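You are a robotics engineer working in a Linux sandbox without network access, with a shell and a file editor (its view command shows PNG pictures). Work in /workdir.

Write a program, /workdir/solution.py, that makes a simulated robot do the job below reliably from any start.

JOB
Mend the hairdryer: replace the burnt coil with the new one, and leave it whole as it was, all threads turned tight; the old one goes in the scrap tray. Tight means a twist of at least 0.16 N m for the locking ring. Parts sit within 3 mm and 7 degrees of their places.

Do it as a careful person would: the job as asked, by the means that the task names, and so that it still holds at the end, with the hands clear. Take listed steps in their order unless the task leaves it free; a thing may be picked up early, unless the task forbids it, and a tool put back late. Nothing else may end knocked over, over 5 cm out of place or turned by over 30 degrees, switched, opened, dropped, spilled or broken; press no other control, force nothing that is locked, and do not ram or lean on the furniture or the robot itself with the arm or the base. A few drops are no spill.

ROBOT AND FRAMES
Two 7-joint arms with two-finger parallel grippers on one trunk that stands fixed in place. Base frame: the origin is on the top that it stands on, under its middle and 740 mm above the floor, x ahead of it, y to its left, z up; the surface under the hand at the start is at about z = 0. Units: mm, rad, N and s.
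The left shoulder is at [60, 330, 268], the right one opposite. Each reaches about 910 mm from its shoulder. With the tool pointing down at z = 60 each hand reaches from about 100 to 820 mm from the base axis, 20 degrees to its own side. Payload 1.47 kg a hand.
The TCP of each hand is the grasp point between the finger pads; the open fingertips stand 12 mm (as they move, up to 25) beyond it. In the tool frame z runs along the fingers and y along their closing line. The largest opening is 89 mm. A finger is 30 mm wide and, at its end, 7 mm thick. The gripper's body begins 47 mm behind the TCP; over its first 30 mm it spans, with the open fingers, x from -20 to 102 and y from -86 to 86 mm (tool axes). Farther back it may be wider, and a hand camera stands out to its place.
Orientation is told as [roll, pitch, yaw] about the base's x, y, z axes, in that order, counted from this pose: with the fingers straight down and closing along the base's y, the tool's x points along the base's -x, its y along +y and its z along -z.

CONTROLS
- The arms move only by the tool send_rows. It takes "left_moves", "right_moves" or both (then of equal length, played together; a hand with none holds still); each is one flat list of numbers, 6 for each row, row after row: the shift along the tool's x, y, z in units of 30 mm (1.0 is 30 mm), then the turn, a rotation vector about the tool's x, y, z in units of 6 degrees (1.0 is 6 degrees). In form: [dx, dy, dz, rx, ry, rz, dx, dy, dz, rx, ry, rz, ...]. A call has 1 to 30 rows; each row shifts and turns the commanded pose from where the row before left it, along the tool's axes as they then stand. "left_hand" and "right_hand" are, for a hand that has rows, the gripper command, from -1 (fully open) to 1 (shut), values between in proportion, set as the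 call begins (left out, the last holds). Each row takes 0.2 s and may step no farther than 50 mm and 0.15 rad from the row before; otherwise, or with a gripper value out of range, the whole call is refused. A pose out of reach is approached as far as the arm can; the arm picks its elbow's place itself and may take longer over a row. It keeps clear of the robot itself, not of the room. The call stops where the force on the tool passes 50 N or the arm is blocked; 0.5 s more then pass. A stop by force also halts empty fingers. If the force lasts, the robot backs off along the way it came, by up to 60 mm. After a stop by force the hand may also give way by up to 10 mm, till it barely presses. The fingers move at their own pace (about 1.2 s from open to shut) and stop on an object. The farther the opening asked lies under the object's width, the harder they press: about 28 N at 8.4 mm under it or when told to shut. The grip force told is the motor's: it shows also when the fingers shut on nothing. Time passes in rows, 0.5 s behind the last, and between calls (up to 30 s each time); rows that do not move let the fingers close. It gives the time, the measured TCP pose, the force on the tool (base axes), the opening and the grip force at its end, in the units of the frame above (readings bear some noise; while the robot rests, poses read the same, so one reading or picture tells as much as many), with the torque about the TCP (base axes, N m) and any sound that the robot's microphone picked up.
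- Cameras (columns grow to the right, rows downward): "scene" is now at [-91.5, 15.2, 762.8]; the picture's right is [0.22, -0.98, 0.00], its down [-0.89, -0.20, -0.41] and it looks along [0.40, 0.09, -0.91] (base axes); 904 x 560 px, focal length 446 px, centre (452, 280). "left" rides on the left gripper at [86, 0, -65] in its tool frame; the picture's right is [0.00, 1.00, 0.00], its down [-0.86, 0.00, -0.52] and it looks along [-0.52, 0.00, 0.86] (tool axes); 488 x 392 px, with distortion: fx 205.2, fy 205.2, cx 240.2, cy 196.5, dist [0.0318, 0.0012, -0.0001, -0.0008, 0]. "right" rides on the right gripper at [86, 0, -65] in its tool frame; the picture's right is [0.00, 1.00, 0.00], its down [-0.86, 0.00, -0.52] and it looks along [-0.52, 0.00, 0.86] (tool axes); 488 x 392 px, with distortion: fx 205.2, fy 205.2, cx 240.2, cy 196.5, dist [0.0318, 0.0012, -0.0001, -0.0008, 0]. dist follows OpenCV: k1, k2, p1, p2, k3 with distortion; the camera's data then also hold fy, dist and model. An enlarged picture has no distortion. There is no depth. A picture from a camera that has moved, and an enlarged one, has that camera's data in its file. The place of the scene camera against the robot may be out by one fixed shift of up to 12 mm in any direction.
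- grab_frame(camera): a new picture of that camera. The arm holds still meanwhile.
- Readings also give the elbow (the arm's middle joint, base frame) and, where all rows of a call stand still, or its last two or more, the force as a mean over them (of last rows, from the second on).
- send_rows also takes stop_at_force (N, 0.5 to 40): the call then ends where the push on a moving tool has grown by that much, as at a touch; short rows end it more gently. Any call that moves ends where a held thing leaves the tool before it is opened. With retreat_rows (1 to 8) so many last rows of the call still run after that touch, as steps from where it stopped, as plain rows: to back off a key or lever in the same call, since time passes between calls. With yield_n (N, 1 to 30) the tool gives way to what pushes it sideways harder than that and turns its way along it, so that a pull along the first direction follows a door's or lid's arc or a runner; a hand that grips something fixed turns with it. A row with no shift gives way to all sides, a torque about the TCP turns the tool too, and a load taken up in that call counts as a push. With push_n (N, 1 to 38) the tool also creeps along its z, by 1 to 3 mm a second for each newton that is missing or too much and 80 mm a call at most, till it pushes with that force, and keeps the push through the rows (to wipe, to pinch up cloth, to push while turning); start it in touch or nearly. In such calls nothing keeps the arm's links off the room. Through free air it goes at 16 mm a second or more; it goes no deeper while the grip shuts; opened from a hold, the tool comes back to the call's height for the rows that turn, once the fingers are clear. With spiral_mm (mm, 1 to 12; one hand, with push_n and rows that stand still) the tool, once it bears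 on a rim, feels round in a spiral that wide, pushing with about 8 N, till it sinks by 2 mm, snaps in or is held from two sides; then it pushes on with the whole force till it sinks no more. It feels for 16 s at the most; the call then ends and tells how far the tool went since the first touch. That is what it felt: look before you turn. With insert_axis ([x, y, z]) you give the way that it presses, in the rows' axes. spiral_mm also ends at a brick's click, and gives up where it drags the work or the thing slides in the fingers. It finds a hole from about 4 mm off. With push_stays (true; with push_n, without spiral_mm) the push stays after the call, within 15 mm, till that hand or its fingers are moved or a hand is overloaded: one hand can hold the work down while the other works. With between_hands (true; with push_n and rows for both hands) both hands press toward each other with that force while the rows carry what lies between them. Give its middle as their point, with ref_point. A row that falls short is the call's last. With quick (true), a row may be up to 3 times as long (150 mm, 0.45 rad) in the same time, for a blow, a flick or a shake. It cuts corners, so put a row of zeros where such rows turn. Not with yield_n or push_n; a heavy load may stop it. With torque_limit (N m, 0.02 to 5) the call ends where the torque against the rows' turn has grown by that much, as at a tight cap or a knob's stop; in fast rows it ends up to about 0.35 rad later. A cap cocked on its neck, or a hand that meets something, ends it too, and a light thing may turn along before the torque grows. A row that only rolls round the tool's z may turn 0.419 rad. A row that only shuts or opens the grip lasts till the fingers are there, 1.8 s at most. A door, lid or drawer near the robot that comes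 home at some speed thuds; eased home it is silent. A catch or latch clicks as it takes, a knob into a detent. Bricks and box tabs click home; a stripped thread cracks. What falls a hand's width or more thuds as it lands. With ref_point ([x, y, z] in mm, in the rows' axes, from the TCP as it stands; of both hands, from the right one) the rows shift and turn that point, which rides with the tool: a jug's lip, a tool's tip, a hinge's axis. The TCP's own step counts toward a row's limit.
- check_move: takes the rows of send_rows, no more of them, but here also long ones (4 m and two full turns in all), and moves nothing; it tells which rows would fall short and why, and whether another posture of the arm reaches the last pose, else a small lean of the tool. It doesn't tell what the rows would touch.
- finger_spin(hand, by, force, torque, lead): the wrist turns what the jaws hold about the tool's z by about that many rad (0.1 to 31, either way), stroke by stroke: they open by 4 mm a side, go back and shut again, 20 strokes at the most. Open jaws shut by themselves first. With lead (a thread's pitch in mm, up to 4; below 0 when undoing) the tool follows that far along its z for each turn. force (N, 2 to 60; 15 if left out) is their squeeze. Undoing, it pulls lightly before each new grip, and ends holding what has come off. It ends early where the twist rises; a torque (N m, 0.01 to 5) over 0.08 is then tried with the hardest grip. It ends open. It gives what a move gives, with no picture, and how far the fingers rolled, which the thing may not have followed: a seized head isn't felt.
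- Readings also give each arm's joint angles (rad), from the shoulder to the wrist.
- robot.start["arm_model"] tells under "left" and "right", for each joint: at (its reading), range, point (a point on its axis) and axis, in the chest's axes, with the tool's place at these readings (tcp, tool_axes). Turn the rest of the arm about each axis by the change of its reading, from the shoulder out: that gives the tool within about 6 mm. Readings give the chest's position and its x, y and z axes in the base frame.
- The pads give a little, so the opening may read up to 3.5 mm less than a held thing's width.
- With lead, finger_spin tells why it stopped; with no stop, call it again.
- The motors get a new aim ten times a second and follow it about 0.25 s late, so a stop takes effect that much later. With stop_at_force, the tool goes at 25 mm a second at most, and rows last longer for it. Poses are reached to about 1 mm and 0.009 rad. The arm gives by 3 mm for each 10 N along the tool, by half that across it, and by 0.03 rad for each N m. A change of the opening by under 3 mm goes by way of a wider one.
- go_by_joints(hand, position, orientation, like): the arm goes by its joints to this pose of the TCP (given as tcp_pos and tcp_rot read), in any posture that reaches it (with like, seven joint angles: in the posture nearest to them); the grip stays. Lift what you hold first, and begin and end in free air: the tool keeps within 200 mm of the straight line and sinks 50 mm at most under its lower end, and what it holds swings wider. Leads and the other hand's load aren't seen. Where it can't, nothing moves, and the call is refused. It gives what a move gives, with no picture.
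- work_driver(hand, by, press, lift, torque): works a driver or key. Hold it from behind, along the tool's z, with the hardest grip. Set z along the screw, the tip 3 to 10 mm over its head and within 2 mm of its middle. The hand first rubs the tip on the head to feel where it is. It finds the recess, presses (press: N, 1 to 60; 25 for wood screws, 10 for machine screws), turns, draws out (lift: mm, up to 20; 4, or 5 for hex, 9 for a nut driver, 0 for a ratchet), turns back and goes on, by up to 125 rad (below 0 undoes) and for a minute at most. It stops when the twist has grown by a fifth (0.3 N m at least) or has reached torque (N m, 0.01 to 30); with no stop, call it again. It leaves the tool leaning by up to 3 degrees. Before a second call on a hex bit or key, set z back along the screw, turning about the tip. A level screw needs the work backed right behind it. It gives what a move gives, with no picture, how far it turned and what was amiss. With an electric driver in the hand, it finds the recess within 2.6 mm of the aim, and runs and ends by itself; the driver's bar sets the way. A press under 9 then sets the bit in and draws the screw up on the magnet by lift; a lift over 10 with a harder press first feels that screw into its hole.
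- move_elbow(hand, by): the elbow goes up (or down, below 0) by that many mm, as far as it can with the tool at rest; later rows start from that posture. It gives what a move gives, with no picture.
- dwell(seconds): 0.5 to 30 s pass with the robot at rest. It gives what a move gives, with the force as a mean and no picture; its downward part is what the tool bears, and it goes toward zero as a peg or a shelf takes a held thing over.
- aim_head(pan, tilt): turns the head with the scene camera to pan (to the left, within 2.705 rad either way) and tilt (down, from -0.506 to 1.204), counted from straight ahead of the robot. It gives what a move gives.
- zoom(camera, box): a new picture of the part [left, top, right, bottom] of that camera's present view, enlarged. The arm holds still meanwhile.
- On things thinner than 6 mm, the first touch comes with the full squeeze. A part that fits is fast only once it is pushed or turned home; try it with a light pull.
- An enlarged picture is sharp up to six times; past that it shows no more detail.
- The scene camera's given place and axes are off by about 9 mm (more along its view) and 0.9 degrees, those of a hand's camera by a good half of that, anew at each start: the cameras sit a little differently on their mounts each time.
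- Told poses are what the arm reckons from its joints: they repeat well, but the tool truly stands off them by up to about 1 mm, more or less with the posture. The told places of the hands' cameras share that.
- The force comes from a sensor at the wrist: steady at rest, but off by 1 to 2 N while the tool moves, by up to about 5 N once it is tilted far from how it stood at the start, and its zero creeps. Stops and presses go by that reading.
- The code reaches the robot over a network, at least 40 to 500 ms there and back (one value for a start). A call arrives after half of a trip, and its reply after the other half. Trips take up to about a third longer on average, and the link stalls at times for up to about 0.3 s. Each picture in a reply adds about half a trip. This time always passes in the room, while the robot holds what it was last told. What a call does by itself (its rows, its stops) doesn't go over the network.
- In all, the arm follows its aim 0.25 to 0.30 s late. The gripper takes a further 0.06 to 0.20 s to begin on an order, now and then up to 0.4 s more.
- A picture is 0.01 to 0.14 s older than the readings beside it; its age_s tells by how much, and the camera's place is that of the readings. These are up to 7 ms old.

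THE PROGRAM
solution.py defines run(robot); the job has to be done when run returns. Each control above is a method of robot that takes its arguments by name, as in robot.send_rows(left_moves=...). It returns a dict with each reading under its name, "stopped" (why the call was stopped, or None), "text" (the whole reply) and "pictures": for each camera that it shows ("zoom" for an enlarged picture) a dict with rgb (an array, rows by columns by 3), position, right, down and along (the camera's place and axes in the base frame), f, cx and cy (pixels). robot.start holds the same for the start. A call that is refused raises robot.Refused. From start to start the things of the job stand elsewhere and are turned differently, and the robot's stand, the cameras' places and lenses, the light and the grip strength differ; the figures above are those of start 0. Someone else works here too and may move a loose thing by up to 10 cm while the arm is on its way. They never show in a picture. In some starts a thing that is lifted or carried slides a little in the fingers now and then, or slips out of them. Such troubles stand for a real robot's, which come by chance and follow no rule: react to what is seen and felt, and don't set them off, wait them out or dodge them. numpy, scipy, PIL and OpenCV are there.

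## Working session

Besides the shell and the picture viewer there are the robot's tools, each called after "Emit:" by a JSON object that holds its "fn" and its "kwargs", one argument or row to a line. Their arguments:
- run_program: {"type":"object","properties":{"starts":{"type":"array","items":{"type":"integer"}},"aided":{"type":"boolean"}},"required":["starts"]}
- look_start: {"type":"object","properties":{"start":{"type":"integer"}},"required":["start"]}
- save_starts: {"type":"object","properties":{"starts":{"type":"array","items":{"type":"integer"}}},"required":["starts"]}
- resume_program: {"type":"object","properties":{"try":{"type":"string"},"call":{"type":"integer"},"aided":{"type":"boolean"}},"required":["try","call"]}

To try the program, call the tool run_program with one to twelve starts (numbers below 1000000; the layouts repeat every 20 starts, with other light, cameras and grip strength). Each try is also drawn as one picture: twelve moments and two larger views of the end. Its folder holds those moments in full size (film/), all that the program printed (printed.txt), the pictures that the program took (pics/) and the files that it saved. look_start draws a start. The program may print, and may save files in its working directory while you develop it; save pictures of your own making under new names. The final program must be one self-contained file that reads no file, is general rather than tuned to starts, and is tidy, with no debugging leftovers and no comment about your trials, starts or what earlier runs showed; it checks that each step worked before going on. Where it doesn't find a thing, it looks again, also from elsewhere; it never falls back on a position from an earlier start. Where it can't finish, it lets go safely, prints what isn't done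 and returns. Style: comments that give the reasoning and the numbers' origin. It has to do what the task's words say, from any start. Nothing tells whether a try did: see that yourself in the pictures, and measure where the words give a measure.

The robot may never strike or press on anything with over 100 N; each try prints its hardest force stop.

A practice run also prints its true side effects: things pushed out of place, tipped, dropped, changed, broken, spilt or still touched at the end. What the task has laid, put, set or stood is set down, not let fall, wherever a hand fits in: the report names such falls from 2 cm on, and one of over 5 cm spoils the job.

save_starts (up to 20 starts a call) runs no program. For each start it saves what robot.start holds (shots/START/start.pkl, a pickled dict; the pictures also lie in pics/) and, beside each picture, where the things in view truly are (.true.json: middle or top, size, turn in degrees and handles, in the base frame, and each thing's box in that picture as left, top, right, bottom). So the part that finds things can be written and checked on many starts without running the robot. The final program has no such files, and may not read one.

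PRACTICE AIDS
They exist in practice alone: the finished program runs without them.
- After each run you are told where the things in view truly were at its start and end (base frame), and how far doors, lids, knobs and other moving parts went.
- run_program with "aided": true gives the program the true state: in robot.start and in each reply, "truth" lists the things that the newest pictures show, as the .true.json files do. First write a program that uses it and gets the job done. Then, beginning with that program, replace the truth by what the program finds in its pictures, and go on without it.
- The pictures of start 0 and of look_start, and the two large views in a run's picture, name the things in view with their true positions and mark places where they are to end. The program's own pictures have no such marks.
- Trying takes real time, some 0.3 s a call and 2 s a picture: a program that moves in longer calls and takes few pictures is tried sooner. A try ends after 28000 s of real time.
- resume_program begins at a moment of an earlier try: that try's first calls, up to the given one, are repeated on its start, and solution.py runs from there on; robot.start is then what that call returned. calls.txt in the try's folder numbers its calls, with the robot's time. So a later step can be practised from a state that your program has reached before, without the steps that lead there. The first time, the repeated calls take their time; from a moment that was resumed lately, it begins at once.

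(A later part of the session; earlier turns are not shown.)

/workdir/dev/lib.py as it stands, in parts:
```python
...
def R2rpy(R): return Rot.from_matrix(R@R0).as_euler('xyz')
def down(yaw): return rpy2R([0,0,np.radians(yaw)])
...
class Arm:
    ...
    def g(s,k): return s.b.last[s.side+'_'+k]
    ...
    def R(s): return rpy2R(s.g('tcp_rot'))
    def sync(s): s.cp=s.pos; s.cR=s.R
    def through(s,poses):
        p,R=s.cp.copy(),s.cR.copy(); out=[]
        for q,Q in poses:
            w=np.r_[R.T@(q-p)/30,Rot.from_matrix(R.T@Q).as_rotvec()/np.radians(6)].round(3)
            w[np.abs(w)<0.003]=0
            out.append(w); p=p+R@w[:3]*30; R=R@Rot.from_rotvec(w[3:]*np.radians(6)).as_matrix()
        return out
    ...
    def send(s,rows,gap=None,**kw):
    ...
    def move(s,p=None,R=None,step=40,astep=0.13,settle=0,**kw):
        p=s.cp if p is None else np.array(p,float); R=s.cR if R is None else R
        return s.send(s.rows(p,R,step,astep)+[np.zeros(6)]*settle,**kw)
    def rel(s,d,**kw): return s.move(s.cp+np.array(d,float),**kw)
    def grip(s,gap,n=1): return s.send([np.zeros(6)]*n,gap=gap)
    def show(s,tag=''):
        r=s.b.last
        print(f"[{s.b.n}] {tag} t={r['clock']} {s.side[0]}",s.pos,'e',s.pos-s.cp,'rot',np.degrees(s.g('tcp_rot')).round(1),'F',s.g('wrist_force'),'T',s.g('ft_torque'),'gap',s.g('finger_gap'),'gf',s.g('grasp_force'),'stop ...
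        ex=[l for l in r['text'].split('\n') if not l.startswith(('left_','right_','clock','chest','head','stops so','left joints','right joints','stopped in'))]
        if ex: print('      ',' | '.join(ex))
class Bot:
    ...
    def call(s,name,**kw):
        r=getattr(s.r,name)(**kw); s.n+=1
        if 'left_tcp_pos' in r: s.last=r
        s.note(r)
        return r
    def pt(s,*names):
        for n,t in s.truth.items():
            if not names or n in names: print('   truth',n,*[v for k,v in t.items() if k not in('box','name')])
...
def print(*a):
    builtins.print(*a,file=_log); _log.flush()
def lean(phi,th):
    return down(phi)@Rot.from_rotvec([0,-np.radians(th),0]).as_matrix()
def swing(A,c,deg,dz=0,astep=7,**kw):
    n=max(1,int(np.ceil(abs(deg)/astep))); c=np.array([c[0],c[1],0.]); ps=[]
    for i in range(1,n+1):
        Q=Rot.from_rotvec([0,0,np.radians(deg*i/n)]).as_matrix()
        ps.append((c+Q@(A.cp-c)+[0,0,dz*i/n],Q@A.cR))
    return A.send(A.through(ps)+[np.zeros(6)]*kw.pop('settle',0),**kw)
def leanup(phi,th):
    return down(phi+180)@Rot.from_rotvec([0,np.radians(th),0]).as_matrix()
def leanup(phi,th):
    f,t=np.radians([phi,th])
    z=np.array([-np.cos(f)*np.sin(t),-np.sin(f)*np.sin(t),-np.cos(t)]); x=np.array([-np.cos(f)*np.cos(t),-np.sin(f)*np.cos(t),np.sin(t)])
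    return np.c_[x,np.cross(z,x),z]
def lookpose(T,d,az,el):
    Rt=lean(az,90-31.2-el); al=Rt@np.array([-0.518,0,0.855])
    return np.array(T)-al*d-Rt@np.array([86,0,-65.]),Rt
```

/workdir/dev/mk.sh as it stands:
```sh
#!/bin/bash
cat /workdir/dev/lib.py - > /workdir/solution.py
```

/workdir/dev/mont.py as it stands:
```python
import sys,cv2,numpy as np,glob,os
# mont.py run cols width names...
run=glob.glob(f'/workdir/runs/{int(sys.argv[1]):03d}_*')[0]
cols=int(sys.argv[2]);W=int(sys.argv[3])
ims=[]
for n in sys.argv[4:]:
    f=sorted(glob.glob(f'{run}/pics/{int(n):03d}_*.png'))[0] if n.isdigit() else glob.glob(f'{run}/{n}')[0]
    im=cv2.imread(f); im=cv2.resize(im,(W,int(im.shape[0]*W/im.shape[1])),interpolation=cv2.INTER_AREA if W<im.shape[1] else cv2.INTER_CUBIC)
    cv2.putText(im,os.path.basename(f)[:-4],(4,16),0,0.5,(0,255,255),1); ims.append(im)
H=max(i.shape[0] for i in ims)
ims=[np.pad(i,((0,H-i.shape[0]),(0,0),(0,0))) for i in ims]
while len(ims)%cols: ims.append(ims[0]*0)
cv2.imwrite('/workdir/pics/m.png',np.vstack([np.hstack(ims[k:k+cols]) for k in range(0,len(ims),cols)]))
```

View /workdir/pics/m.png

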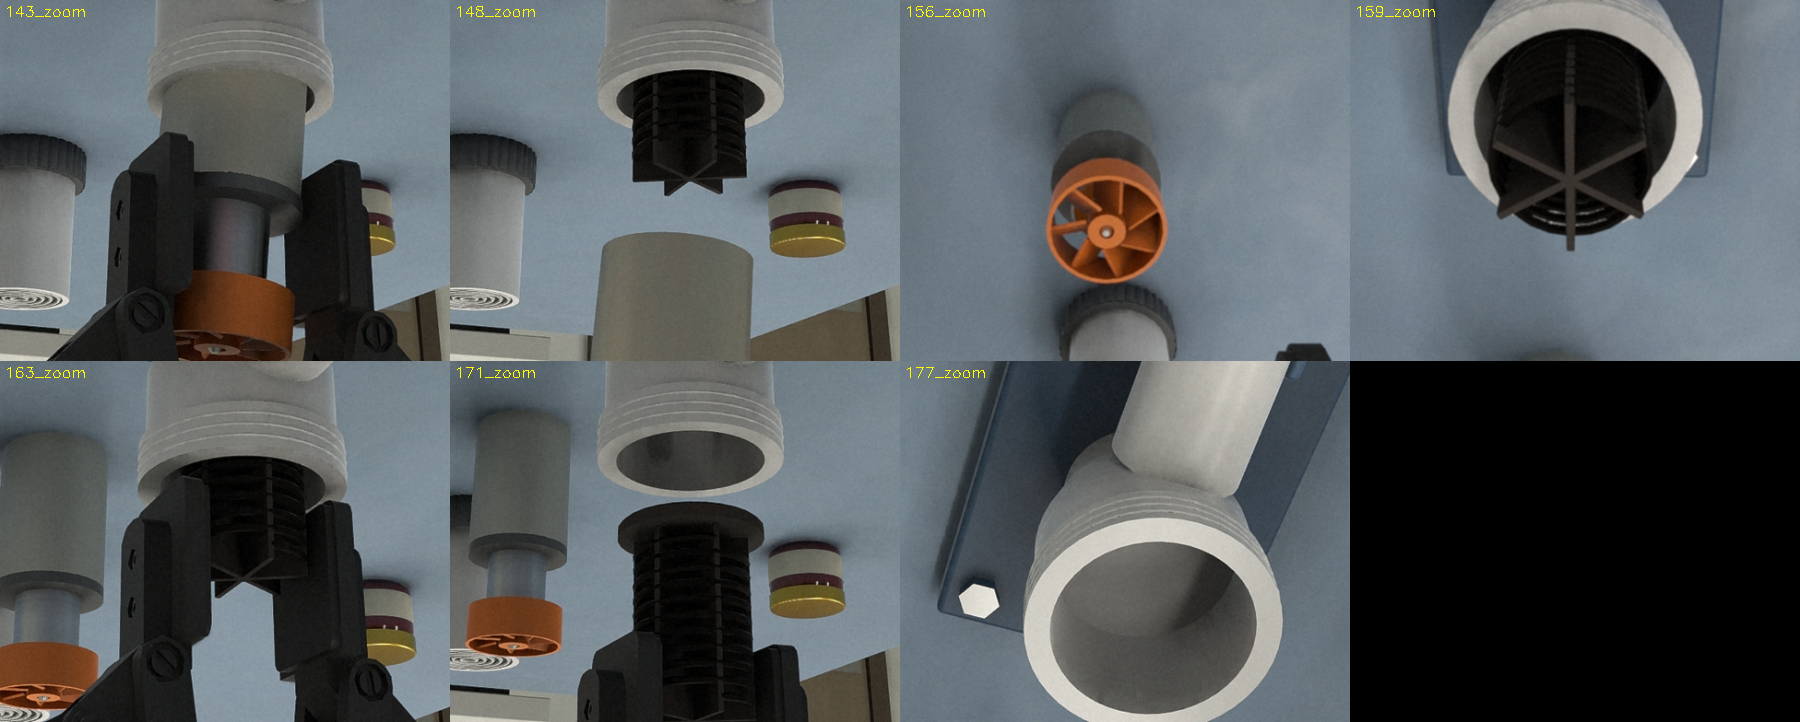

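```bash
cd /workdir; dev/mk.sh <<'E'
def run(robot):
    b=Bot(robot); L,R=b.L,b.R
    R.move([280,-200,400])
    swing(L,L.cp,-300,astep=20)
    L.move([330,330,250],down(60)); L.show(); print(L.g('joint angles'))
    def chk(A,P,yaw):
        rows=A.through([(np.array([P[0],P[1],200.]),down(yaw)),(np.array([P[0],P[1],58.]),down(yaw))])
        r=robot.check_move(**{A.side+'_moves':[float(x) for w in rows for x in w]})
        return r
    for P in [(162,265),(26,135),(85,58),(60,-145),(263,186)]:
        for A,yaw in ((L,60),(R,0)):
            r=chk(A,P,yaw); print(A.side,P,yaw,[k for k in r if not k.startswith(('left','right'))],r['text'][-600:],'\n')
    p,Rt=lookpose([0,0,200],330,200,10)
    print(robot.go_by_joints(hand='left',position=[float(x) for x in p],orientation=[float(x) for x in R2rpy(Rt)])['text'])
    robot.grab_frame(camera='left')
E
```

```text
(no output)
```

Emit:
{"fn": "run_program", "kwargs": {
  "starts": [17],
  "aided": true
}}

```text
start 17: the program ran to its end; ended at 12 s after 15 calls; force stops 0; side effects: none; picture: runs/014_start17/film.png
truly, at the start (base frame, mm): coil middle [26.0, 135.0, 27.0], turned 143.0 degrees; rear shell middle [279.0, 173.0, 114.0], turned -135.0 degrees; locking ring middle [279.0, 173.0, 74.0], turned -135.0 degrees; scrap top [60.0, -145.0, 4.0], turned -135.0 degrees; leaflet middle [538.0, 17.0, 133.0], turned -136.0 degrees; jam pot middle [315.0, 477.0, 18.0], turned -149.0 degrees
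truly, at the end (base frame, mm): coil middle [26.0, 135.0, 27.0], turned 143.0 degrees; rear shell middle [279.0, 173.0, 114.0], turned -135.0 degrees; locking ring middle [279.0, 173.0, 74.0], turned -135.0 degrees; scrap top [60.0, -145.0, 4.0], turned -135.0 degrees; scrap tray middle [60.0, -145.0, 15.0], turned -135.0 degrees; leaflet middle [538.0, 17.0, 133.0], turned -136.0 degrees
```

```bash
cd /workdir; d=$(ls -d runs/* | tail -1); cat $d/log.txt; ls $d/pics
```

```text
[3]  t=8.0 l [329.9 329.8 250.1] e [-0.11 -0.2   0.11] rot [ 0.  -0.1 60.2] F [0.3, 0.1, -0.1] T [-0.01, 0.05, 0.01] gap 88.8 gf 0.2 stop None
[0.464, -0.787, -0.36, 2.585, -0.264, 1.319, -1.82]
left (162, 265) 60 ['stopped', 'text', 'truth', 'pictures'] left hand would fall short: row 1, 2 (row 1: the arm would meet the robot's body; short by 56.0 mm and 0.0 rad; no clear posture reaches the last pose from here) 

right (162, 265) 0 ['stopped', 'text', 'truth', 'pictures'] right hand would fall short: row 1, 2 (row 1: the arm would meet the other arm; short by 43.0 mm and 0.0 rad; no clear posture reaches the last pose from here; it does with the tool turned by [0.192, 0.192, 0.0] rad about the base axes) 

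left (26, 135) 60 ['stopped', 'text', 'truth', 'pictures'] left hand would fall short: row 2 (row 2: the arm would meet the robot's body; short by 35.0 mm and 0.0 rad; another posture of the arm reaches the last pose) 

right (26, 135) 0 ['stopped', 'text', 'truth', 'pictures'] right hand would fall short: row 1, 2 (row 1: the arm would meet the other arm; short by 26.0 mm and 0.0 rad; another posture of the arm reaches the last pose) 

left (85, 58) 60 ['stopped', 'text', 'every row is in reach', 'truth', 'pictures'] every row is in reach 

right (85, 58) 0 ['stopped', 'text', 'every row is in reach', 'truth', 'pictures'] every row is in reach 

left (60, -145) 60 ['stopped', 'text', 'truth', 'pictures'] left hand would fall short: row 1, 2 (row 1: the arm would meet the other arm; short by 25.0 mm and 0.0 rad; another posture of the arm reaches the last pose) 

right (60, -145) 0 ['stopped', 'text', 'every row is in reach', 'truth', 'pictures'] every row is in reach 

left (263, 186) 60 ['stopped', 'text', 'every row is in reach', 'truth', 'pictures'] every row is in reach 

right (263, 186) 0 ['stopped', 'text', 'every row is in reach', 'truth', 'pictures'] every row is in reach 

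clock: 12.1
left_tcp_pos: [206.3, 75.1, 279.1]
left_tcp_rot: [0.0, -0.852, -2.793]
left_wrist_force: [-0.3, 0.4, -0.8]
left_ft_torque: [-0.07, 0.05, 0.05]
left_finger_gap: 88.8
left_grasp_force: 0.0
left_joint angles: [0.288, -0.29, 0.208, 2.306, 0.653, 1.754, 0.724]
left_elbow: [24.1, 329.0, 562.9]
right_tcp_pos: [280.0, -199.3, 400.0]
right_tcp_rot: [0.0, 0.0, 0.0]
right_wrist_force: [0.0, 0.0, 0.1]
right_ft_torque: [0.0, 0.0, 0.0]
right_finger_gap: 88.8
right_grasp_force: 0.0
right_joint angles: [0.703, -0.709, -0.096, 2.143, -0.063, 1.705, -2.519]
right_elbow: [-51.9, -432.1, 523.9]
chest position: [0.1, 0.1, 268.1]
chest axes: [[1.0, 0.0, 0.0], [0.0, 1.0, 0.0], [0.0, 0.0, 1.0]]
head pan, tilt: [0.075, 1.218]
000_left.json
000_left.png
000_right.json
000_right.png
000_scene.json
000_scene.png
017_left.json
017_left.png
```

```bash
cd /workdir; python3 dev/mont.py 14 2 800 17 film/11*
```

```text
(no output)
```

View /workdir/pics/m.png

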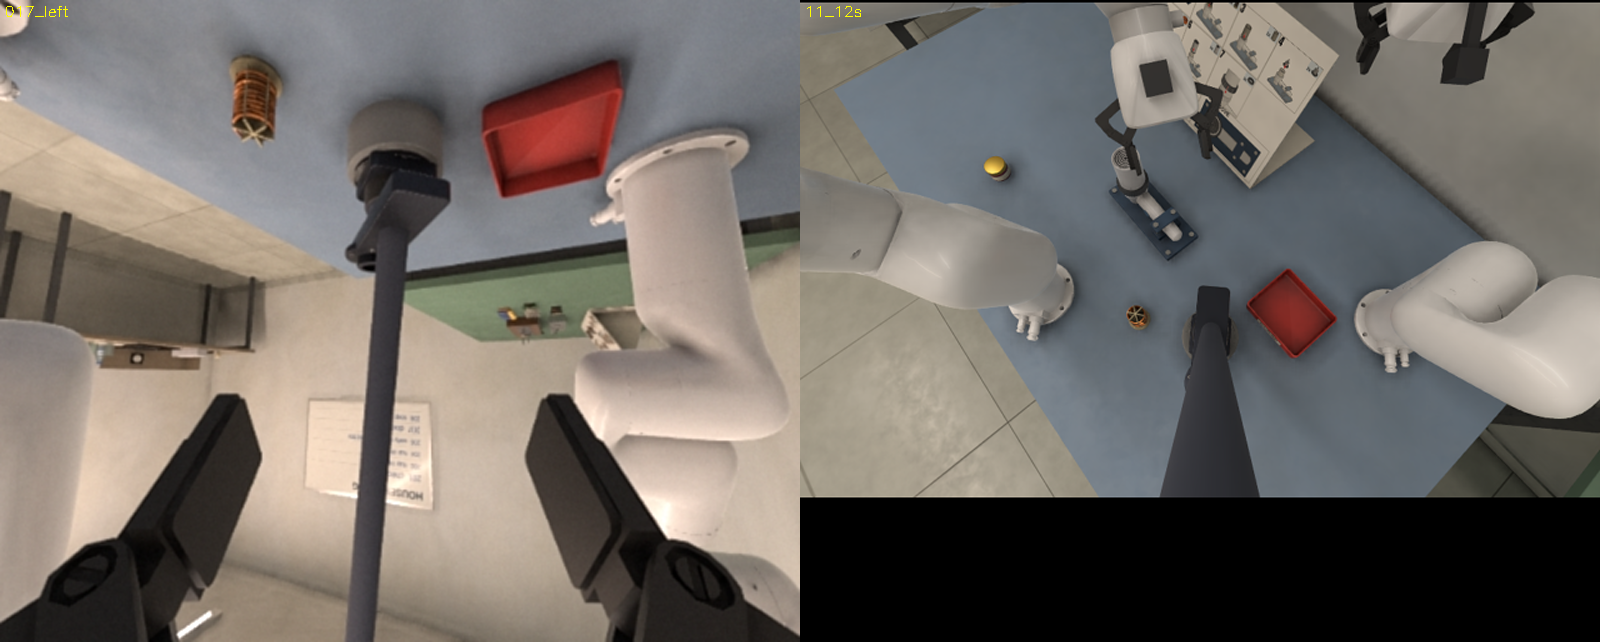

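```bash
cd /workdir; dev/mk.sh <<'E'
def run(robot):
    b=Bot(robot); L,R=b.L,b.R
    R.move([384,60,480]); R.move([270,-250,480],down(-20)); R.show(); print(R.g('joint angles'),R.g('elbow'))
    swing(L,L.cp,-240,astep=20)
    L.move([330,250,260],down(120)); L.show(); print(L.g('joint angles'))
    robot.grab_frame(camera='scene')
    def chk(P,phi,th,flip,z=58):
        yaw=(phi+180*flip)
        d=np.degrees(np.arctan2(P[1]-330,P[0]-60))
        yaw=(yaw-d)%360+d
        if not 15<yaw-d<345: return ' '
        Rt=lean(phi+180,th) if flip else leanup(phi,th)
        P=np.array([P[0],P[1],z]); H=P+[0,0,110]
        mid=(H+L.cp)/2; mid[2]=240
        ps=[(mid,down((yaw+120)/2)),(H,Rt),(P,Rt)]
        r=robot.check_move(left_moves=[float(x) for w in L.through(ps) for x in w])
        t=r['text']
        if 'every row' in t: return 'O'
        return 'b' if "robot's body" in t else 'a' if 'other arm' in t else 'i' if 'itself' in t else (print(t) or 'x')
    for P in [(162,265),(152,260),(183,216),(26,135),(91,150),(85,58),(0,0),(60,-145),(85,-120),(131,-145),(375,-10)]:
        out=str(P).ljust(11)
        out+=' th0:'+''.join(chk(P,p,0,0) for p in range(-180,180,30))
        if P[1]>100 or P[1]==-120:
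            out+=' up30:'+''.join(chk(P,p,30,0) for p in range(-180,180,30))
            out+=' lo30:'+''.join(chk(P,p,30,1) for p in range(-180,180,30))
        if P[1]>250:
            out+=' up45:'+''.join(chk(P,p,45,0) for p in range(-180,180,30))
        print(out)
E
```

```text
(no output)
```

Emit:
{"fn": "run_program", "kwargs": {
  "starts": [17],
  "aided": true
}}

```text
start 17: the program ran to its end; ended at 24 s after 280 calls; force stops 0; side effects: none; picture: runs/015_start17/film.png
truly, at the start (base frame, mm): coil middle [26.0, 135.0, 27.0], turned 143.0 degrees; rear shell middle [279.0, 173.0, 114.0], turned -135.0 degrees; locking ring middle [279.0, 173.0, 74.0], turned -135.0 degrees; scrap top [60.0, -145.0, 4.0], turned -135.0 degrees; leaflet middle [538.0, 17.0, 133.0], turned -136.0 degrees; jam pot middle [315.0, 477.0, 18.0], turned -149.0 degrees
truly, at the end (base frame, mm): coil middle [26.0, 135.0, 27.0], turned 143.0 degrees; rear shell middle [279.0, 173.0, 114.0], turned -135.0 degrees; locking ring middle [279.0, 173.0, 74.0], turned -135.0 degrees; scrap top [60.0, -145.0, 4.0], turned -135.0 degrees; jam pot middle [315.0, 477.0, 18.0], turned -149.0 degrees; leaflet middle [538.0, 17.0, 133.0], turned -136.0 degrees
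```

```bash
cd /workdir; d=$(ls -d runs/* | tail -1); grep -v "^left hand would" $d/log.txt; grep "^left hand would" $d/log.txt | sed 's/[0-9.-]//g' | sort | uniq -c | cut -c1-220; python3 dev/mont.py 15 1 800 film/11*
```

```text
[2]  t=4.6 r [ 270.  -250.   480.2] e [-0.01 -0.01  0.2 ] rot [ -0.2  -0.1 -19.9] F [0.0, -0.1, -0.2] T [0.0, -0.01, 0.0] gap 88.8 gf 0.0 stop None
[0.644, -0.684, -0.127, 1.869, -0.089, 1.953, -2.285] [-51.9, -422.1, 527.9]
[4]  t=9.2 l [329.6 249.9 260. ] e [-0.4  -0.12 -0.01] rot [ -0.2  -0.2 120.2] F [0.4, 0.0, 0.2] T [-0.01, 0.07, 0.0] gap 88.8 gf 0.1 stop None
[0.325, -0.686, -0.026, 2.539, -0.023, 1.29, -0.733]
(162, 265)  th0:bbbbb bbbbbb up30:bbbbO Obbbbb lo30:bbbbOOObbbb  up45:xbbbO bbbbbx
(152, 260)  th0:bbbbb bbbbbb up30:bbbbb bbbbbb lo30:bbbbOObbbbb  up45:xbbbO bbbbbx
(183, 216)  th0:OOOxb OOOOOO up30:xOOOO OOObbb lo30:xOOOOOOOOxx 
(26, 135)   th0:OOO OOOOOOOO up30:OOb OOOxbbxO lo30:OObbOOOxx xO
(91, 150)   th0:OOO OOOOOOOO up30:OOO OOOObbbx lo30:OOOOOOOOb xx
(85, 58)    th0:OOO bbObOObb
(0, 0)      th0:bbb bbbbbbbb
(60, -145)  th0:OOO OaOOaaOa
(85, -120)  th0:OOO OOOOOOOO up30:Oba OOOOOOOb lo30:OaaaOOOOO bb
(131, -145) th0:OOO OOOOOOOO
(375, -10)  th0:OOOO OOOOOOO
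      3 left hand would fall short: row  (row : joint ,  at its end ( is at the shoulder); short by  mm and  rad; another posture of the arm reaches the last pose)
      6 left hand would fall short: row  (row : joint ,  at its end ( is at the shoulder); short by  mm and  rad; no clear posture reaches the last pose from here; it does with the tool turned by [, , ] rad about the bas
      1 left hand would fall short: row ,  (row : joint  at its end ( is at the shoulder); short by  mm and  rad; no clear posture reaches the last pose from here)
      1 left hand would fall short: row ,  (row : joint ,  at its end ( is at the shoulder); short by  mm and  rad; another posture of the arm reaches the last pose)
      4 left hand would fall short: row ,  (row : joint ,  at its end ( is at the shoulder); short by  mm and  rad; no clear posture reaches the last pose from here)
      2 left hand would fall short: row ,  (row : joint ,  at its end ( is at the shoulder); short by  mm and  rad; no clear posture reaches the last pose from here; it does with the tool turned by [, , ] rad about the b
```

View /workdir/pics/m.png

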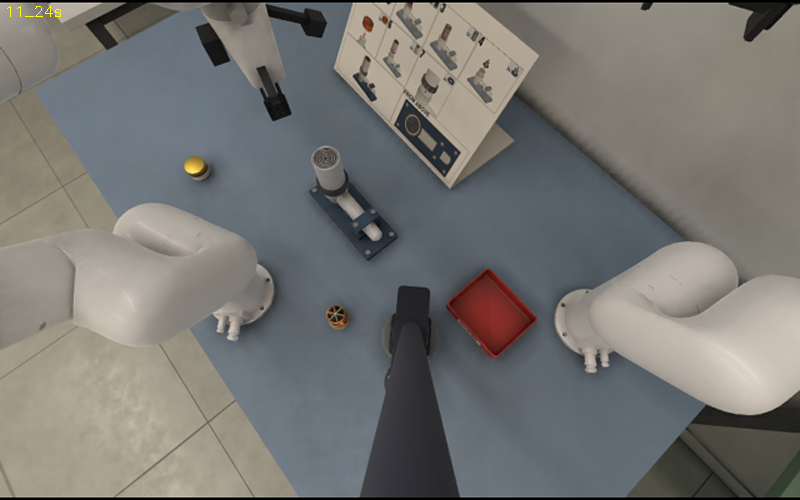

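```bash
cd /workdir; dev/mk.sh <<'E'
def run(robot):
    b=Bot(robot,136); L,R=b.L,b.R
    c=np.array([350,173,0.])
    L.move([c[0]+2,c[1]+1,142],down(45),settle=1); L.show()
    L.move([c[0]+2,c[1]+1,100],step=3,stop_at_force=3); L.show('touch')
    L.send([np.zeros(6)]*2,push_n=6,spiral_mm=4); L.show('spiral'); L.sync()
    b.call('grab_frame',camera='left'); b.pt('burnt coil')
    L.move([L.cp[0],L.cp[1],100],step=3,stop_at_force=3); L.show('touch')
    L.grip(66); L.rel([0,0,80])
    b.call('grab_frame',camera='left'); b.pt('burnt coil')
    S=np.array(b.truth['heat shield']['centre'])
    L.move([S[0],S[1],184],down(45)); L.move([S[0],S[1],58],step=15,settle=2); L.show()
    L.grip(30); L.show('stack'); b.call('grab_frame',camera='left'); b.pt('heat shield')
    L.rel([0,0,115],step=20); L.move([c[0],c[1],173],step=20,settle=2); L.show()
    b.call('grab_frame',camera='left'); b.pt('heat shield')
    L.move([c[0],c[1],100],step=4,stop_at_force=3); L.show('touch')
    L.grip(66); L.rel([0,0,100])
    b.call('grab_frame',camera='left'); b.pt('burnt coil','heat shield','fan motor','fan wheel')
    S=np.array(b.truth['rear shell']['centre'])
    L.grip(89);L.move([S[0],S[1],207],down(45)); L.move([S[0],S[1],60],step=15,settle=2); L.show()
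    L.grip(40); L.show('shell'); b.call('grab_frame',camera='left')
    L.rel([0,0,170],step=20); L.move([c[0],c[1],230],step=20,settle=2); L.show()
    b.call('grab_frame',camera='left'); b.pt('rear shell','locking ring')
    L.move([c[0],c[1],128],step=4,stop_at_force=3); L.show('touch')
    L.grip(89); L.rel([0,0,90])
    b.call('grab_frame',camera='left'); b.pt('rear shell','locking ring')
    R.rel([-30,-80,200])
    swing(L,L.cp,180,astep=20)
    Rt=lean(110+180,52)
    P=np.array([c[0],c[1],83])-Rt[:,2]*9
    L.move(P-Rt[:,2]*70+[0,0,80],Rt);L.move(P-Rt[:,2]*70);L.move(P,step=10,gap=76,settle=1);L.show();print(L.g('joint angles'))
    b.call('grab_frame',camera='left')
    for i in range(10):
        L.grip(57)
        swing(L,c,-90,dz=-0.75,astep=8,settle=2,torque_limit=0.25); L.show('sw')
        if b.last['stopped']: break
        L.grip(72)
        b.call('grab_frame',camera='left'); b.pt('locking ring')
        swing(L,c,90,astep=8.5)
E
```

```text
(no output)
```

Emit:
{"fn": "resume_program", "kwargs": {
  "try": "013_start1",
  "call": 136,
  "aided": true
}}

```text
start 1: the program ran to its end; ended at 393 s after 87 calls; force stops 0; side effects: none; picture: runs/016_start1/film.png
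truly, at the start (base frame, mm): coil middle [91.0, 150.0, 27.0], turned -108.0 degrees; rear shell middle [350.0, 173.0, 114.0], turned -135.0 degrees; locking ring middle [350.0, 173.0, 74.0], turned -135.0 degrees; scrap top [235.0, -58.0, 4.0], turned -25.0 degrees; leaflet middle [562.0, -34.0, 133.0], turned -135.0 degrees; scrap tray middle [235.0, -58.0, 15.0], turned -25.0 degrees; jam pot middle [385.0, 477.0, 18.0], turned -149.0 degrees
truly, at the end (base frame, mm): coil middle [91.0, 150.0, 27.0], turned -108.0 degrees; rear shell middle [350.0, 173.0, 114.0], turned -135.0 degrees; locking ring middle [350.0, 173.0, 75.0], turned 53.0 degrees; scrap top [235.0, -58.0, 4.0], turned -25.0 degrees; scrap tray middle [235.0, -58.0, 15.0], turned -25.0 degrees; leaflet middle [562.0, -34.0, 133.0], turned -135.0 degrees
```

```bash
cd /workdir; d=$(ls -d runs/* | tail -1); cat $d/log.txt; tail -2 $d/calls.txt; ls $d/pics | grep png | tr '\n' ' '
```

```text
[137]  t=223.0 l [352.4 173.7 142.2] e [ 0.42 -0.3   0.19] rot [ 0.3  0.2 44.8] F [0.5, 0.0, -0.4] T [-0.01, 0.06, 0.01] gap 32.8 gf 26.9 stop None
[138] touch t=224.5 l [352.3 174.4 135.2] e [0. 0. 0.] rot [ 0.3  0.3 44.8] F [0.1, 0.2, 0.2] T [-0.01, 0.04, 0.01] gap 32.8 gf 26.8 stop stopped in row 4 (left hand): the force on the tool changed by as much as w
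[139] spiral t=233.2 l [350.1 171.1 105.1] e [0. 0. 0.] rot [ 0.   0.3 44.8] F [-0.2, -0.4, 0.3] T [0.03, 0.01, 0.0] gap 32.3 gf 26.9 stop stopped in row 2 (left hand): it sank and bears again, or is held from two 
       the left tool went since the first touch: [-3.0, -2.8, -29.7]
   truth burnt coil [351.0, 172.0, 72.0] [41.0, 41.0, 54.0] -134.0 1 [45.0, 100.0]
[141] touch t=234.5 l [350.3 171.  105.1] e [0. 0. 0.] rot [-0.1  0.3 44.8] F [0.5, 0.0, 0.2] T [0.02, 0.06, 0.0] gap 32.3 gf 25.9 stop stopped in row 2 (left hand): the force on the tool changed by as much as w
   truth burnt coil [351.0, 172.0, 72.0] [41.0, 41.0, 54.0] -134.0 0 [45.0, 99.0]
[146]  t=243.2 l [464.2 270.5  58.2] e [ 0.22 -0.5   0.21] rot [ 0.2  0.  45. ] F [0.4, -0.1, -0.1] T [0.01, 0.04, 0.0] gap 66.4 gf 0.0 stop None
[147] stack t=244.7 l [464.2 270.5  58.1] e [ 0.22 -0.5   0.11] rot [ 0.2  0.  45. ] F [0.7, -0.3, 0.0] T [0.04, 0.1, 0.0] gap 40.8 gf 27.2 stop None
   truth heat shield [464.0, 271.0, 28.0] [41.0, 41.0, 55.0] -135.0 0 [0.0, 55.0]
[150]  t=249.4 l [349.8 172.2 173.3] e [-0.2  -0.78  0.32] rot [ 0.2  0.  45. ] F [0.1, -0.4, -0.7] T [0.06, 0.01, 0.0] gap 40.8 gf 26.9 stop None
   truth heat shield [350.0, 173.0, 143.0] [41.0, 41.0, 55.0] -135.0 0 [115.0, 170.0]
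[152] touch t=254.2 l [350.3 172.6 107. ] e [0. 0. 0.] rot [ 0.2 -0.1 45. ] F [-0.4, -0.2, 0.3] T [0.08, -0.02, 0.0] gap 40.8 gf 27.2 stop stopped in row 19 (left hand): the force on the tool changed by as much as 
   truth heat shield [350.0, 173.0, 77.0] [41.0, 41.0, 55.0] -135.0 0 [49.0, 104.0]
   truth fan motor [351.0, 173.0, 123.0] [41.0, 41.0, 46.0] -135.0 0 [100.0, 146.0]
   truth fan wheel [350.0, 173.0, 138.0] [38.0, 37.0, 15.0] -135.0 0 [130.0, 145.0]
   truth burnt coil [351.0, 172.0, 72.0] [41.0, 41.0, 54.0] -134.0 0 [45.0, 99.0]
[158]  t=263.6 l [531.8 357.1  59.6] e [-1.19  0.1  -0.41] rot [-0.2  0.2 45. ] F [0.5, -0.5, 0.1] T [0.07, 0.07, 0.0] gap 88.8 gf 0.0 stop None
[159] shell t=265.5 l [532.3 357.5  59.7] e [-0.69  0.5  -0.31] rot [-0.2  0.2 45. ] F [0.7, -0.4, 0.5] T [0.07, 0.05, 0.0] gap 49.9 gf 25.0 stop None
[162]  t=271.9 l [349.3 173.7 229.6] e [-0.67  0.67 -0.41] rot [-0.2  0.2 45. ] F [0.4, -0.2, -0.4] T [0.03, 0.04, 0.0] gap 49.9 gf 24.8 stop None
   truth rear shell [349.0, 174.0, 209.0] [54.0, 54.0, 78.0] -135.0 0 [170.0, 248.0]
   truth locking ring [349.0, 174.0, 169.0] [62.0, 62.0, 17.0] -133.0 0 [160.0, 177.0]
[164] touch t=278.0 l [349.4 172.5 134.6] e [0. 0. 0.] rot [-0.2  0.2 45. ] F [0.4, -0.3, 0.7] T [0.09, 0.02, 0.0] gap 49.9 gf 24.5 stop stopped in row 26 (left hand): the force on the tool changed by as much as 
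   truth rear shell [350.0, 173.0, 114.0] [54.0, 54.0, 78.0] -135.0 0 [75.0, 153.0]
   truth locking ring [350.0, 173.0, 83.0] [62.0, 62.0, 17.0] -132.0 0 [74.0, 91.0]
[172]  t=291.7 l [347.3 180.1  88.6] e [-0.27  0.43  0.06] rot [ -0.3 -51.9 -69.8] F [0.1, 0.2, 0.7] T [0.06, 0.06, 0.04] gap 76.0 gf 0.0 stop None
[-0.613, -0.337, 0.709, 2.95, 1.676, 1.0, 0.607]
[175] sw t=297.1 l [357.1 175.1  88.1] e [ 0.41 -0.34  0.22] rot [  -0.4  -51.8 -159.9] F [2.7, -4.0, 0.1] T [-0.01, 0.09, 0.02] gap 61.1 gf 13.4 stop None
   truth locking ring [350.0, 173.0, 82.0] [62.0, 62.0, 17.0] 139.0 0 [73.0, 90.0]
[180] sw t=307.6 l [357.9 175.5  87.7] e [1.15 0.06 0.55] rot [  -0.3  -51.8 -159.7] F [3.3, -3.1, 3.0] T [-0.02, 0.05, 0.09] gap 61.1 gf 13.6 stop None
   truth locking ring [350.0, 173.0, 81.0] [62.0, 62.0, 17.0] 49.0 0 [73.0, 90.0]
[185] sw t=317.6 l [358.1 175.8  86.5] e [1.3  0.37 0.08] rot [  -0.2  -51.8 -160. ] F [3.6, -2.7, -0.5] T [-0.07, 0.06, 0.09] gap 61.1 gf 13.5 stop None
   truth locking ring [350.0, 173.0, 80.0] [62.0, 62.0, 17.0] -41.0 0 [72.0, 89.0]
[190] sw t=327.8 l [358.3 175.7  85.9] e [1.42 0.25 0.26] rot [  -0.5  -52.  -159.6] F [2.7, -2.5, 2.7] T [0.08, 0.02, 0.01] gap 60.8 gf 13.6 stop None
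   truth locking ring [350.0, 173.0, 80.0] [62.0, 62.0, 17.0] -130.0 0 [71.0, 88.0]
[195] sw t=337.9 l [358.4 175.9  85. ] e [1.48 0.47 0.05] rot [  -0.4  -51.7 -159.4] F [4.5, -2.0, -0.2] T [0.04, 0.09, 0.05] gap 60.8 gf 13.0 stop None
   truth locking ring [350.0, 173.0, 79.0] [62.0, 62.0, 17.0] 140.0 0 [71.0, 88.0]
[200] sw t=348.2 l [358.5 175.7  84.2] e [ 1.55  0.26 -0.03] rot [  -0.5  -51.9 -159.5] F [3.2, 1.5, 2.3] T [0.03, -0.05, 0.0] gap 60.8 gf 10.7 stop None
   truth locking ring [350.0, 173.0, 78.0] [62.0, 62.0, 17.0] 51.0 0 [70.0, 87.0]
[205] sw t=358.6 l [358.  175.7  83.9] e [0.97 0.24 0.41] rot [  -0.4  -51.8 -159.5] F [3.7, -0.4, 1.6] T [0.01, 0.0, 0.06] gap 60.8 gf 10.4 stop None
   truth locking ring [350.0, 173.0, 78.0] [62.0, 62.0, 17.0] -38.0 0 [69.0, 86.0]
[210] sw t=368.2 l [358.  175.6  82.8] e [0.91 0.13 0.06] rot [  -0.4  -51.7 -159.4] F [4.8, -1.0, -0.2] T [0.03, -0.02, 0.05] gap 60.5 gf 10.7 stop None
   truth locking ring [350.0, 173.0, 77.0] [62.0, 62.0, 17.0] -127.0 0 [68.0, 85.0]
[215] sw t=378.1 l [358.1 175.7  82.5] e [0.97 0.21 0.5 ] rot [  -0.2  -52.  -159.7] F [4.0, -0.2, 1.8] T [0.02, -0.02, 0.02] gap 60.5 gf 10.9 stop None
   truth locking ring [350.0, 173.0, 76.0] [62.0, 62.0, 17.0] 143.0 0 [68.0, 85.0]
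[220] sw t=387.9 l [357.8 175.5  81.5] e [ 0.6  -0.01  0.27] rot [  -0.4  -51.8 -159.8] F [4.6, -2.7, -0.7] T [0.03, 0.06, 0.06] gap 60.5 gf 11.0 stop None
   truth locking ring [350.0, 173.0, 75.0] [62.0, 62.0, 17.0] 53.0 0 [67.0, 84.0]
222 389.7 s grab_frame
223 392.7 s send_rows
175_left.png 179_left.png 183_left.png 187_left.png 191_left.png 197_left.png 200_left.png 205_left.png 211_left.png 216_left.png 222_left.png 227_left.png 233_left.png 238_left.png 244_left.png 249_left.png 255_left.png 260_left.png 266_left.png 
```

```bash
cd /workdir; dev/mk.sh <<'E'
def run(robot):
    b=Bot(robot,223); L,R=b.L,b.R
    c=np.array([350,173,0.])
    def tq():
        r=L.pos-c; F=np.array(L.g('wrist_force')); return L.g('ft_torque')[2]+(r[0]*F[1]-r[1]*F[0])/1000
    def home(phi):
        Rt=lean(phi+180,52); P=np.array([c[0],c[1],75])-Rt[:,2]*9
        swing(L,c,phi-np.degrees(L.g('tcp_rot')[2]+np.pi)%360,astep=8.5,settle=1); L.sync(); L.move(P,Rt,settle=1)
    home(110); L.grip(56)
    swing(L,c,-90,dz=-0.75,astep=8,settle=2,torque_limit=0.25); L.show('sw');L.grip(72)
    home(110); L.grip(56)
    swing(L,c,-50,dz=-0.4,astep=8,settle=2,torque_limit=0.25); L.show('sw');L.grip(72)
    home(110); L.grip(40); L.show()
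    for i in range(22):
        r=swing(L,c,-4,astep=4,settle=1)
        b.call('grab_frame',camera='left') if i%2 else 0
        print(b.n,i,np.degrees(L.g('tcp_rot')[2]).round(1),round(tq(),3),L.g('wrist_force'),b.truth['locking ring']['yaw'] if i%2 else '',[l for l in r['text'].split('\n') if 'sound' in l or 'crack' in l],r['stopped'])
    L.grip(72); L.show()
E
```

```text
(no output)
```

Emit:
{"fn": "resume_program", "kwargs": {
  "try": "016_start1",
  "call": 223,
  "aided": true
}}

```text
start 1: the program ran to its end; ended at 444 s after 47 calls; force stops 0; side effects: none; picture: runs/017_start1/film.png
truly, at the start (base frame, mm): coil middle [91.0, 150.0, 27.0], turned -108.0 degrees; rear shell middle [350.0, 173.0, 114.0], turned -135.0 degrees; locking ring middle [350.0, 173.0, 74.0], turned -135.0 degrees; scrap top [235.0, -58.0, 4.0], turned -25.0 degrees; leaflet middle [562.0, -34.0, 133.0], turned -135.0 degrees; scrap tray middle [235.0, -58.0, 15.0], turned -25.0 degrees; jam pot middle [385.0, 477.0, 18.0], turned -149.0 degrees
truly, at the end (base frame, mm): coil middle [91.0, 150.0, 27.0], turned -108.0 degrees; rear shell middle [350.0, 173.0, 114.0], turned -135.0 degrees; locking ring middle [350.0, 173.0, 74.0], turned -132.0 degrees; scrap top [235.0, -58.0, 4.0], turned -25.0 degrees; scrap tray middle [235.0, -58.0, 15.0], turned -25.0 degrees; leaflet middle [562.0, -34.0, 133.0], turned -135.0 degrees; jam pot middle [385.0, 477.0, 18.0], turned -149.0 degrees
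```

```bash
cd /workdir; d=$(ls -d runs/* | tail -1); cat $d/log.txt; python3 dev/mont.py 16 4 450 175 187 191 197 200 205 211 266
```

```text
[227] sw t=400.0 l [356.9 175.1  80.1] e [ 0.25 -0.31  0.29] rot [  -0.2  -51.9 -159.8] F [0.3, -0.1, 4.0] T [-0.05, 0.05, 0.06] gap 60.5 gf 13.8 stop None
[232] sw t=411.0 l [353.  178.2  80.7] e [-0.58 -0.99  0.53] rot [  -0.2  -51.9 -120.1] F [-0.7, -4.0, 1.8] T [-0.05, -0.01, 0.03] gap 60.5 gf 13.5 stop None
[236]  t=417.4 l [347.7 179.   80.7] e [ 0.14 -0.66  0.17] rot [ -0.8 -52.1 -69.4] F [-0.6, -0.3, 1.4] T [0.01, 0.09, 0.05] gap 61.1 gf 27.8 stop None
237 0 -73.2 0.103 [-0.5, 0.2, 0.9]  [] None
239 1 -77.1 0.029 [0.3, -0.7, 0.6] -95.0 [] None
240 2 -81.0 -0.016 [0.9, 0.4, 0.4]  [] None
242 3 -85.1 0.09 [0.0, -0.1, 0.5] -102.0 [] None
243 4 -89.2 0.014 [0.9, -0.1, 0.2]  [] None
245 5 -92.9 0.138 [0.3, 0.2, 0.3] -110.0 [] None
246 6 -96.7 0.121 [-0.2, 0.0, 0.9]  [] None
248 7 -100.7 0.237 [0.5, -0.2, 0.6] -118.0 [] None
249 8 -104.8 0.286 [-2.6, -0.2, 1.7]  [] None
251 9 -108.5 0.334 [-2.7, -0.7, 1.5] -126.0 [] None
252 10 -112.4 0.318 [-3.3, -0.2, 1.4]  [] None
254 11 -116.1 0.743 [-4.9, -0.5, 2.9] -132.0 [] None
255 12 -120.2 0.884 [-5.1, 1.4, 2.9]  [] None
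257 13 -123.3 1.293 [-4.1, -0.6, 3.1] -132.0 [] None
258 14 -128.2 0.916 [-4.4, -3.4, 2.1]  [] None
260 15 -131.9 1.01 [-2.7, 1.2, 1.3] -132.0 [] None
261 16 -136.9 0.228 [-2.3, -2.6, 1.2]  [] None
263 17 -140.5 0.683 [-2.2, 0.7, 1.7] -132.0 [] None
264 18 -144.0 1.001 [-1.1, -0.5, -0.2]  [] None
266 19 -148.2 0.616 [-2.7, -2.1, 0.5] -132.0 [] None
267 20 -151.4 1.177 [-2.8, 1.3, 1.4]  [] None
269 21 -155.9 0.995 [0.5, 2.1, 0.8] -132.0 [] None
[270]  t=444.4 l [357.  175.6  80.3] e [ 0.05 -0.25 -0.22] rot [  -0.5  -52.  -157.4] F [0.5, 0.3, -0.1] T [-0.03, 0.01, 0.05] gap 71.5 gf 0.0 stop None
```

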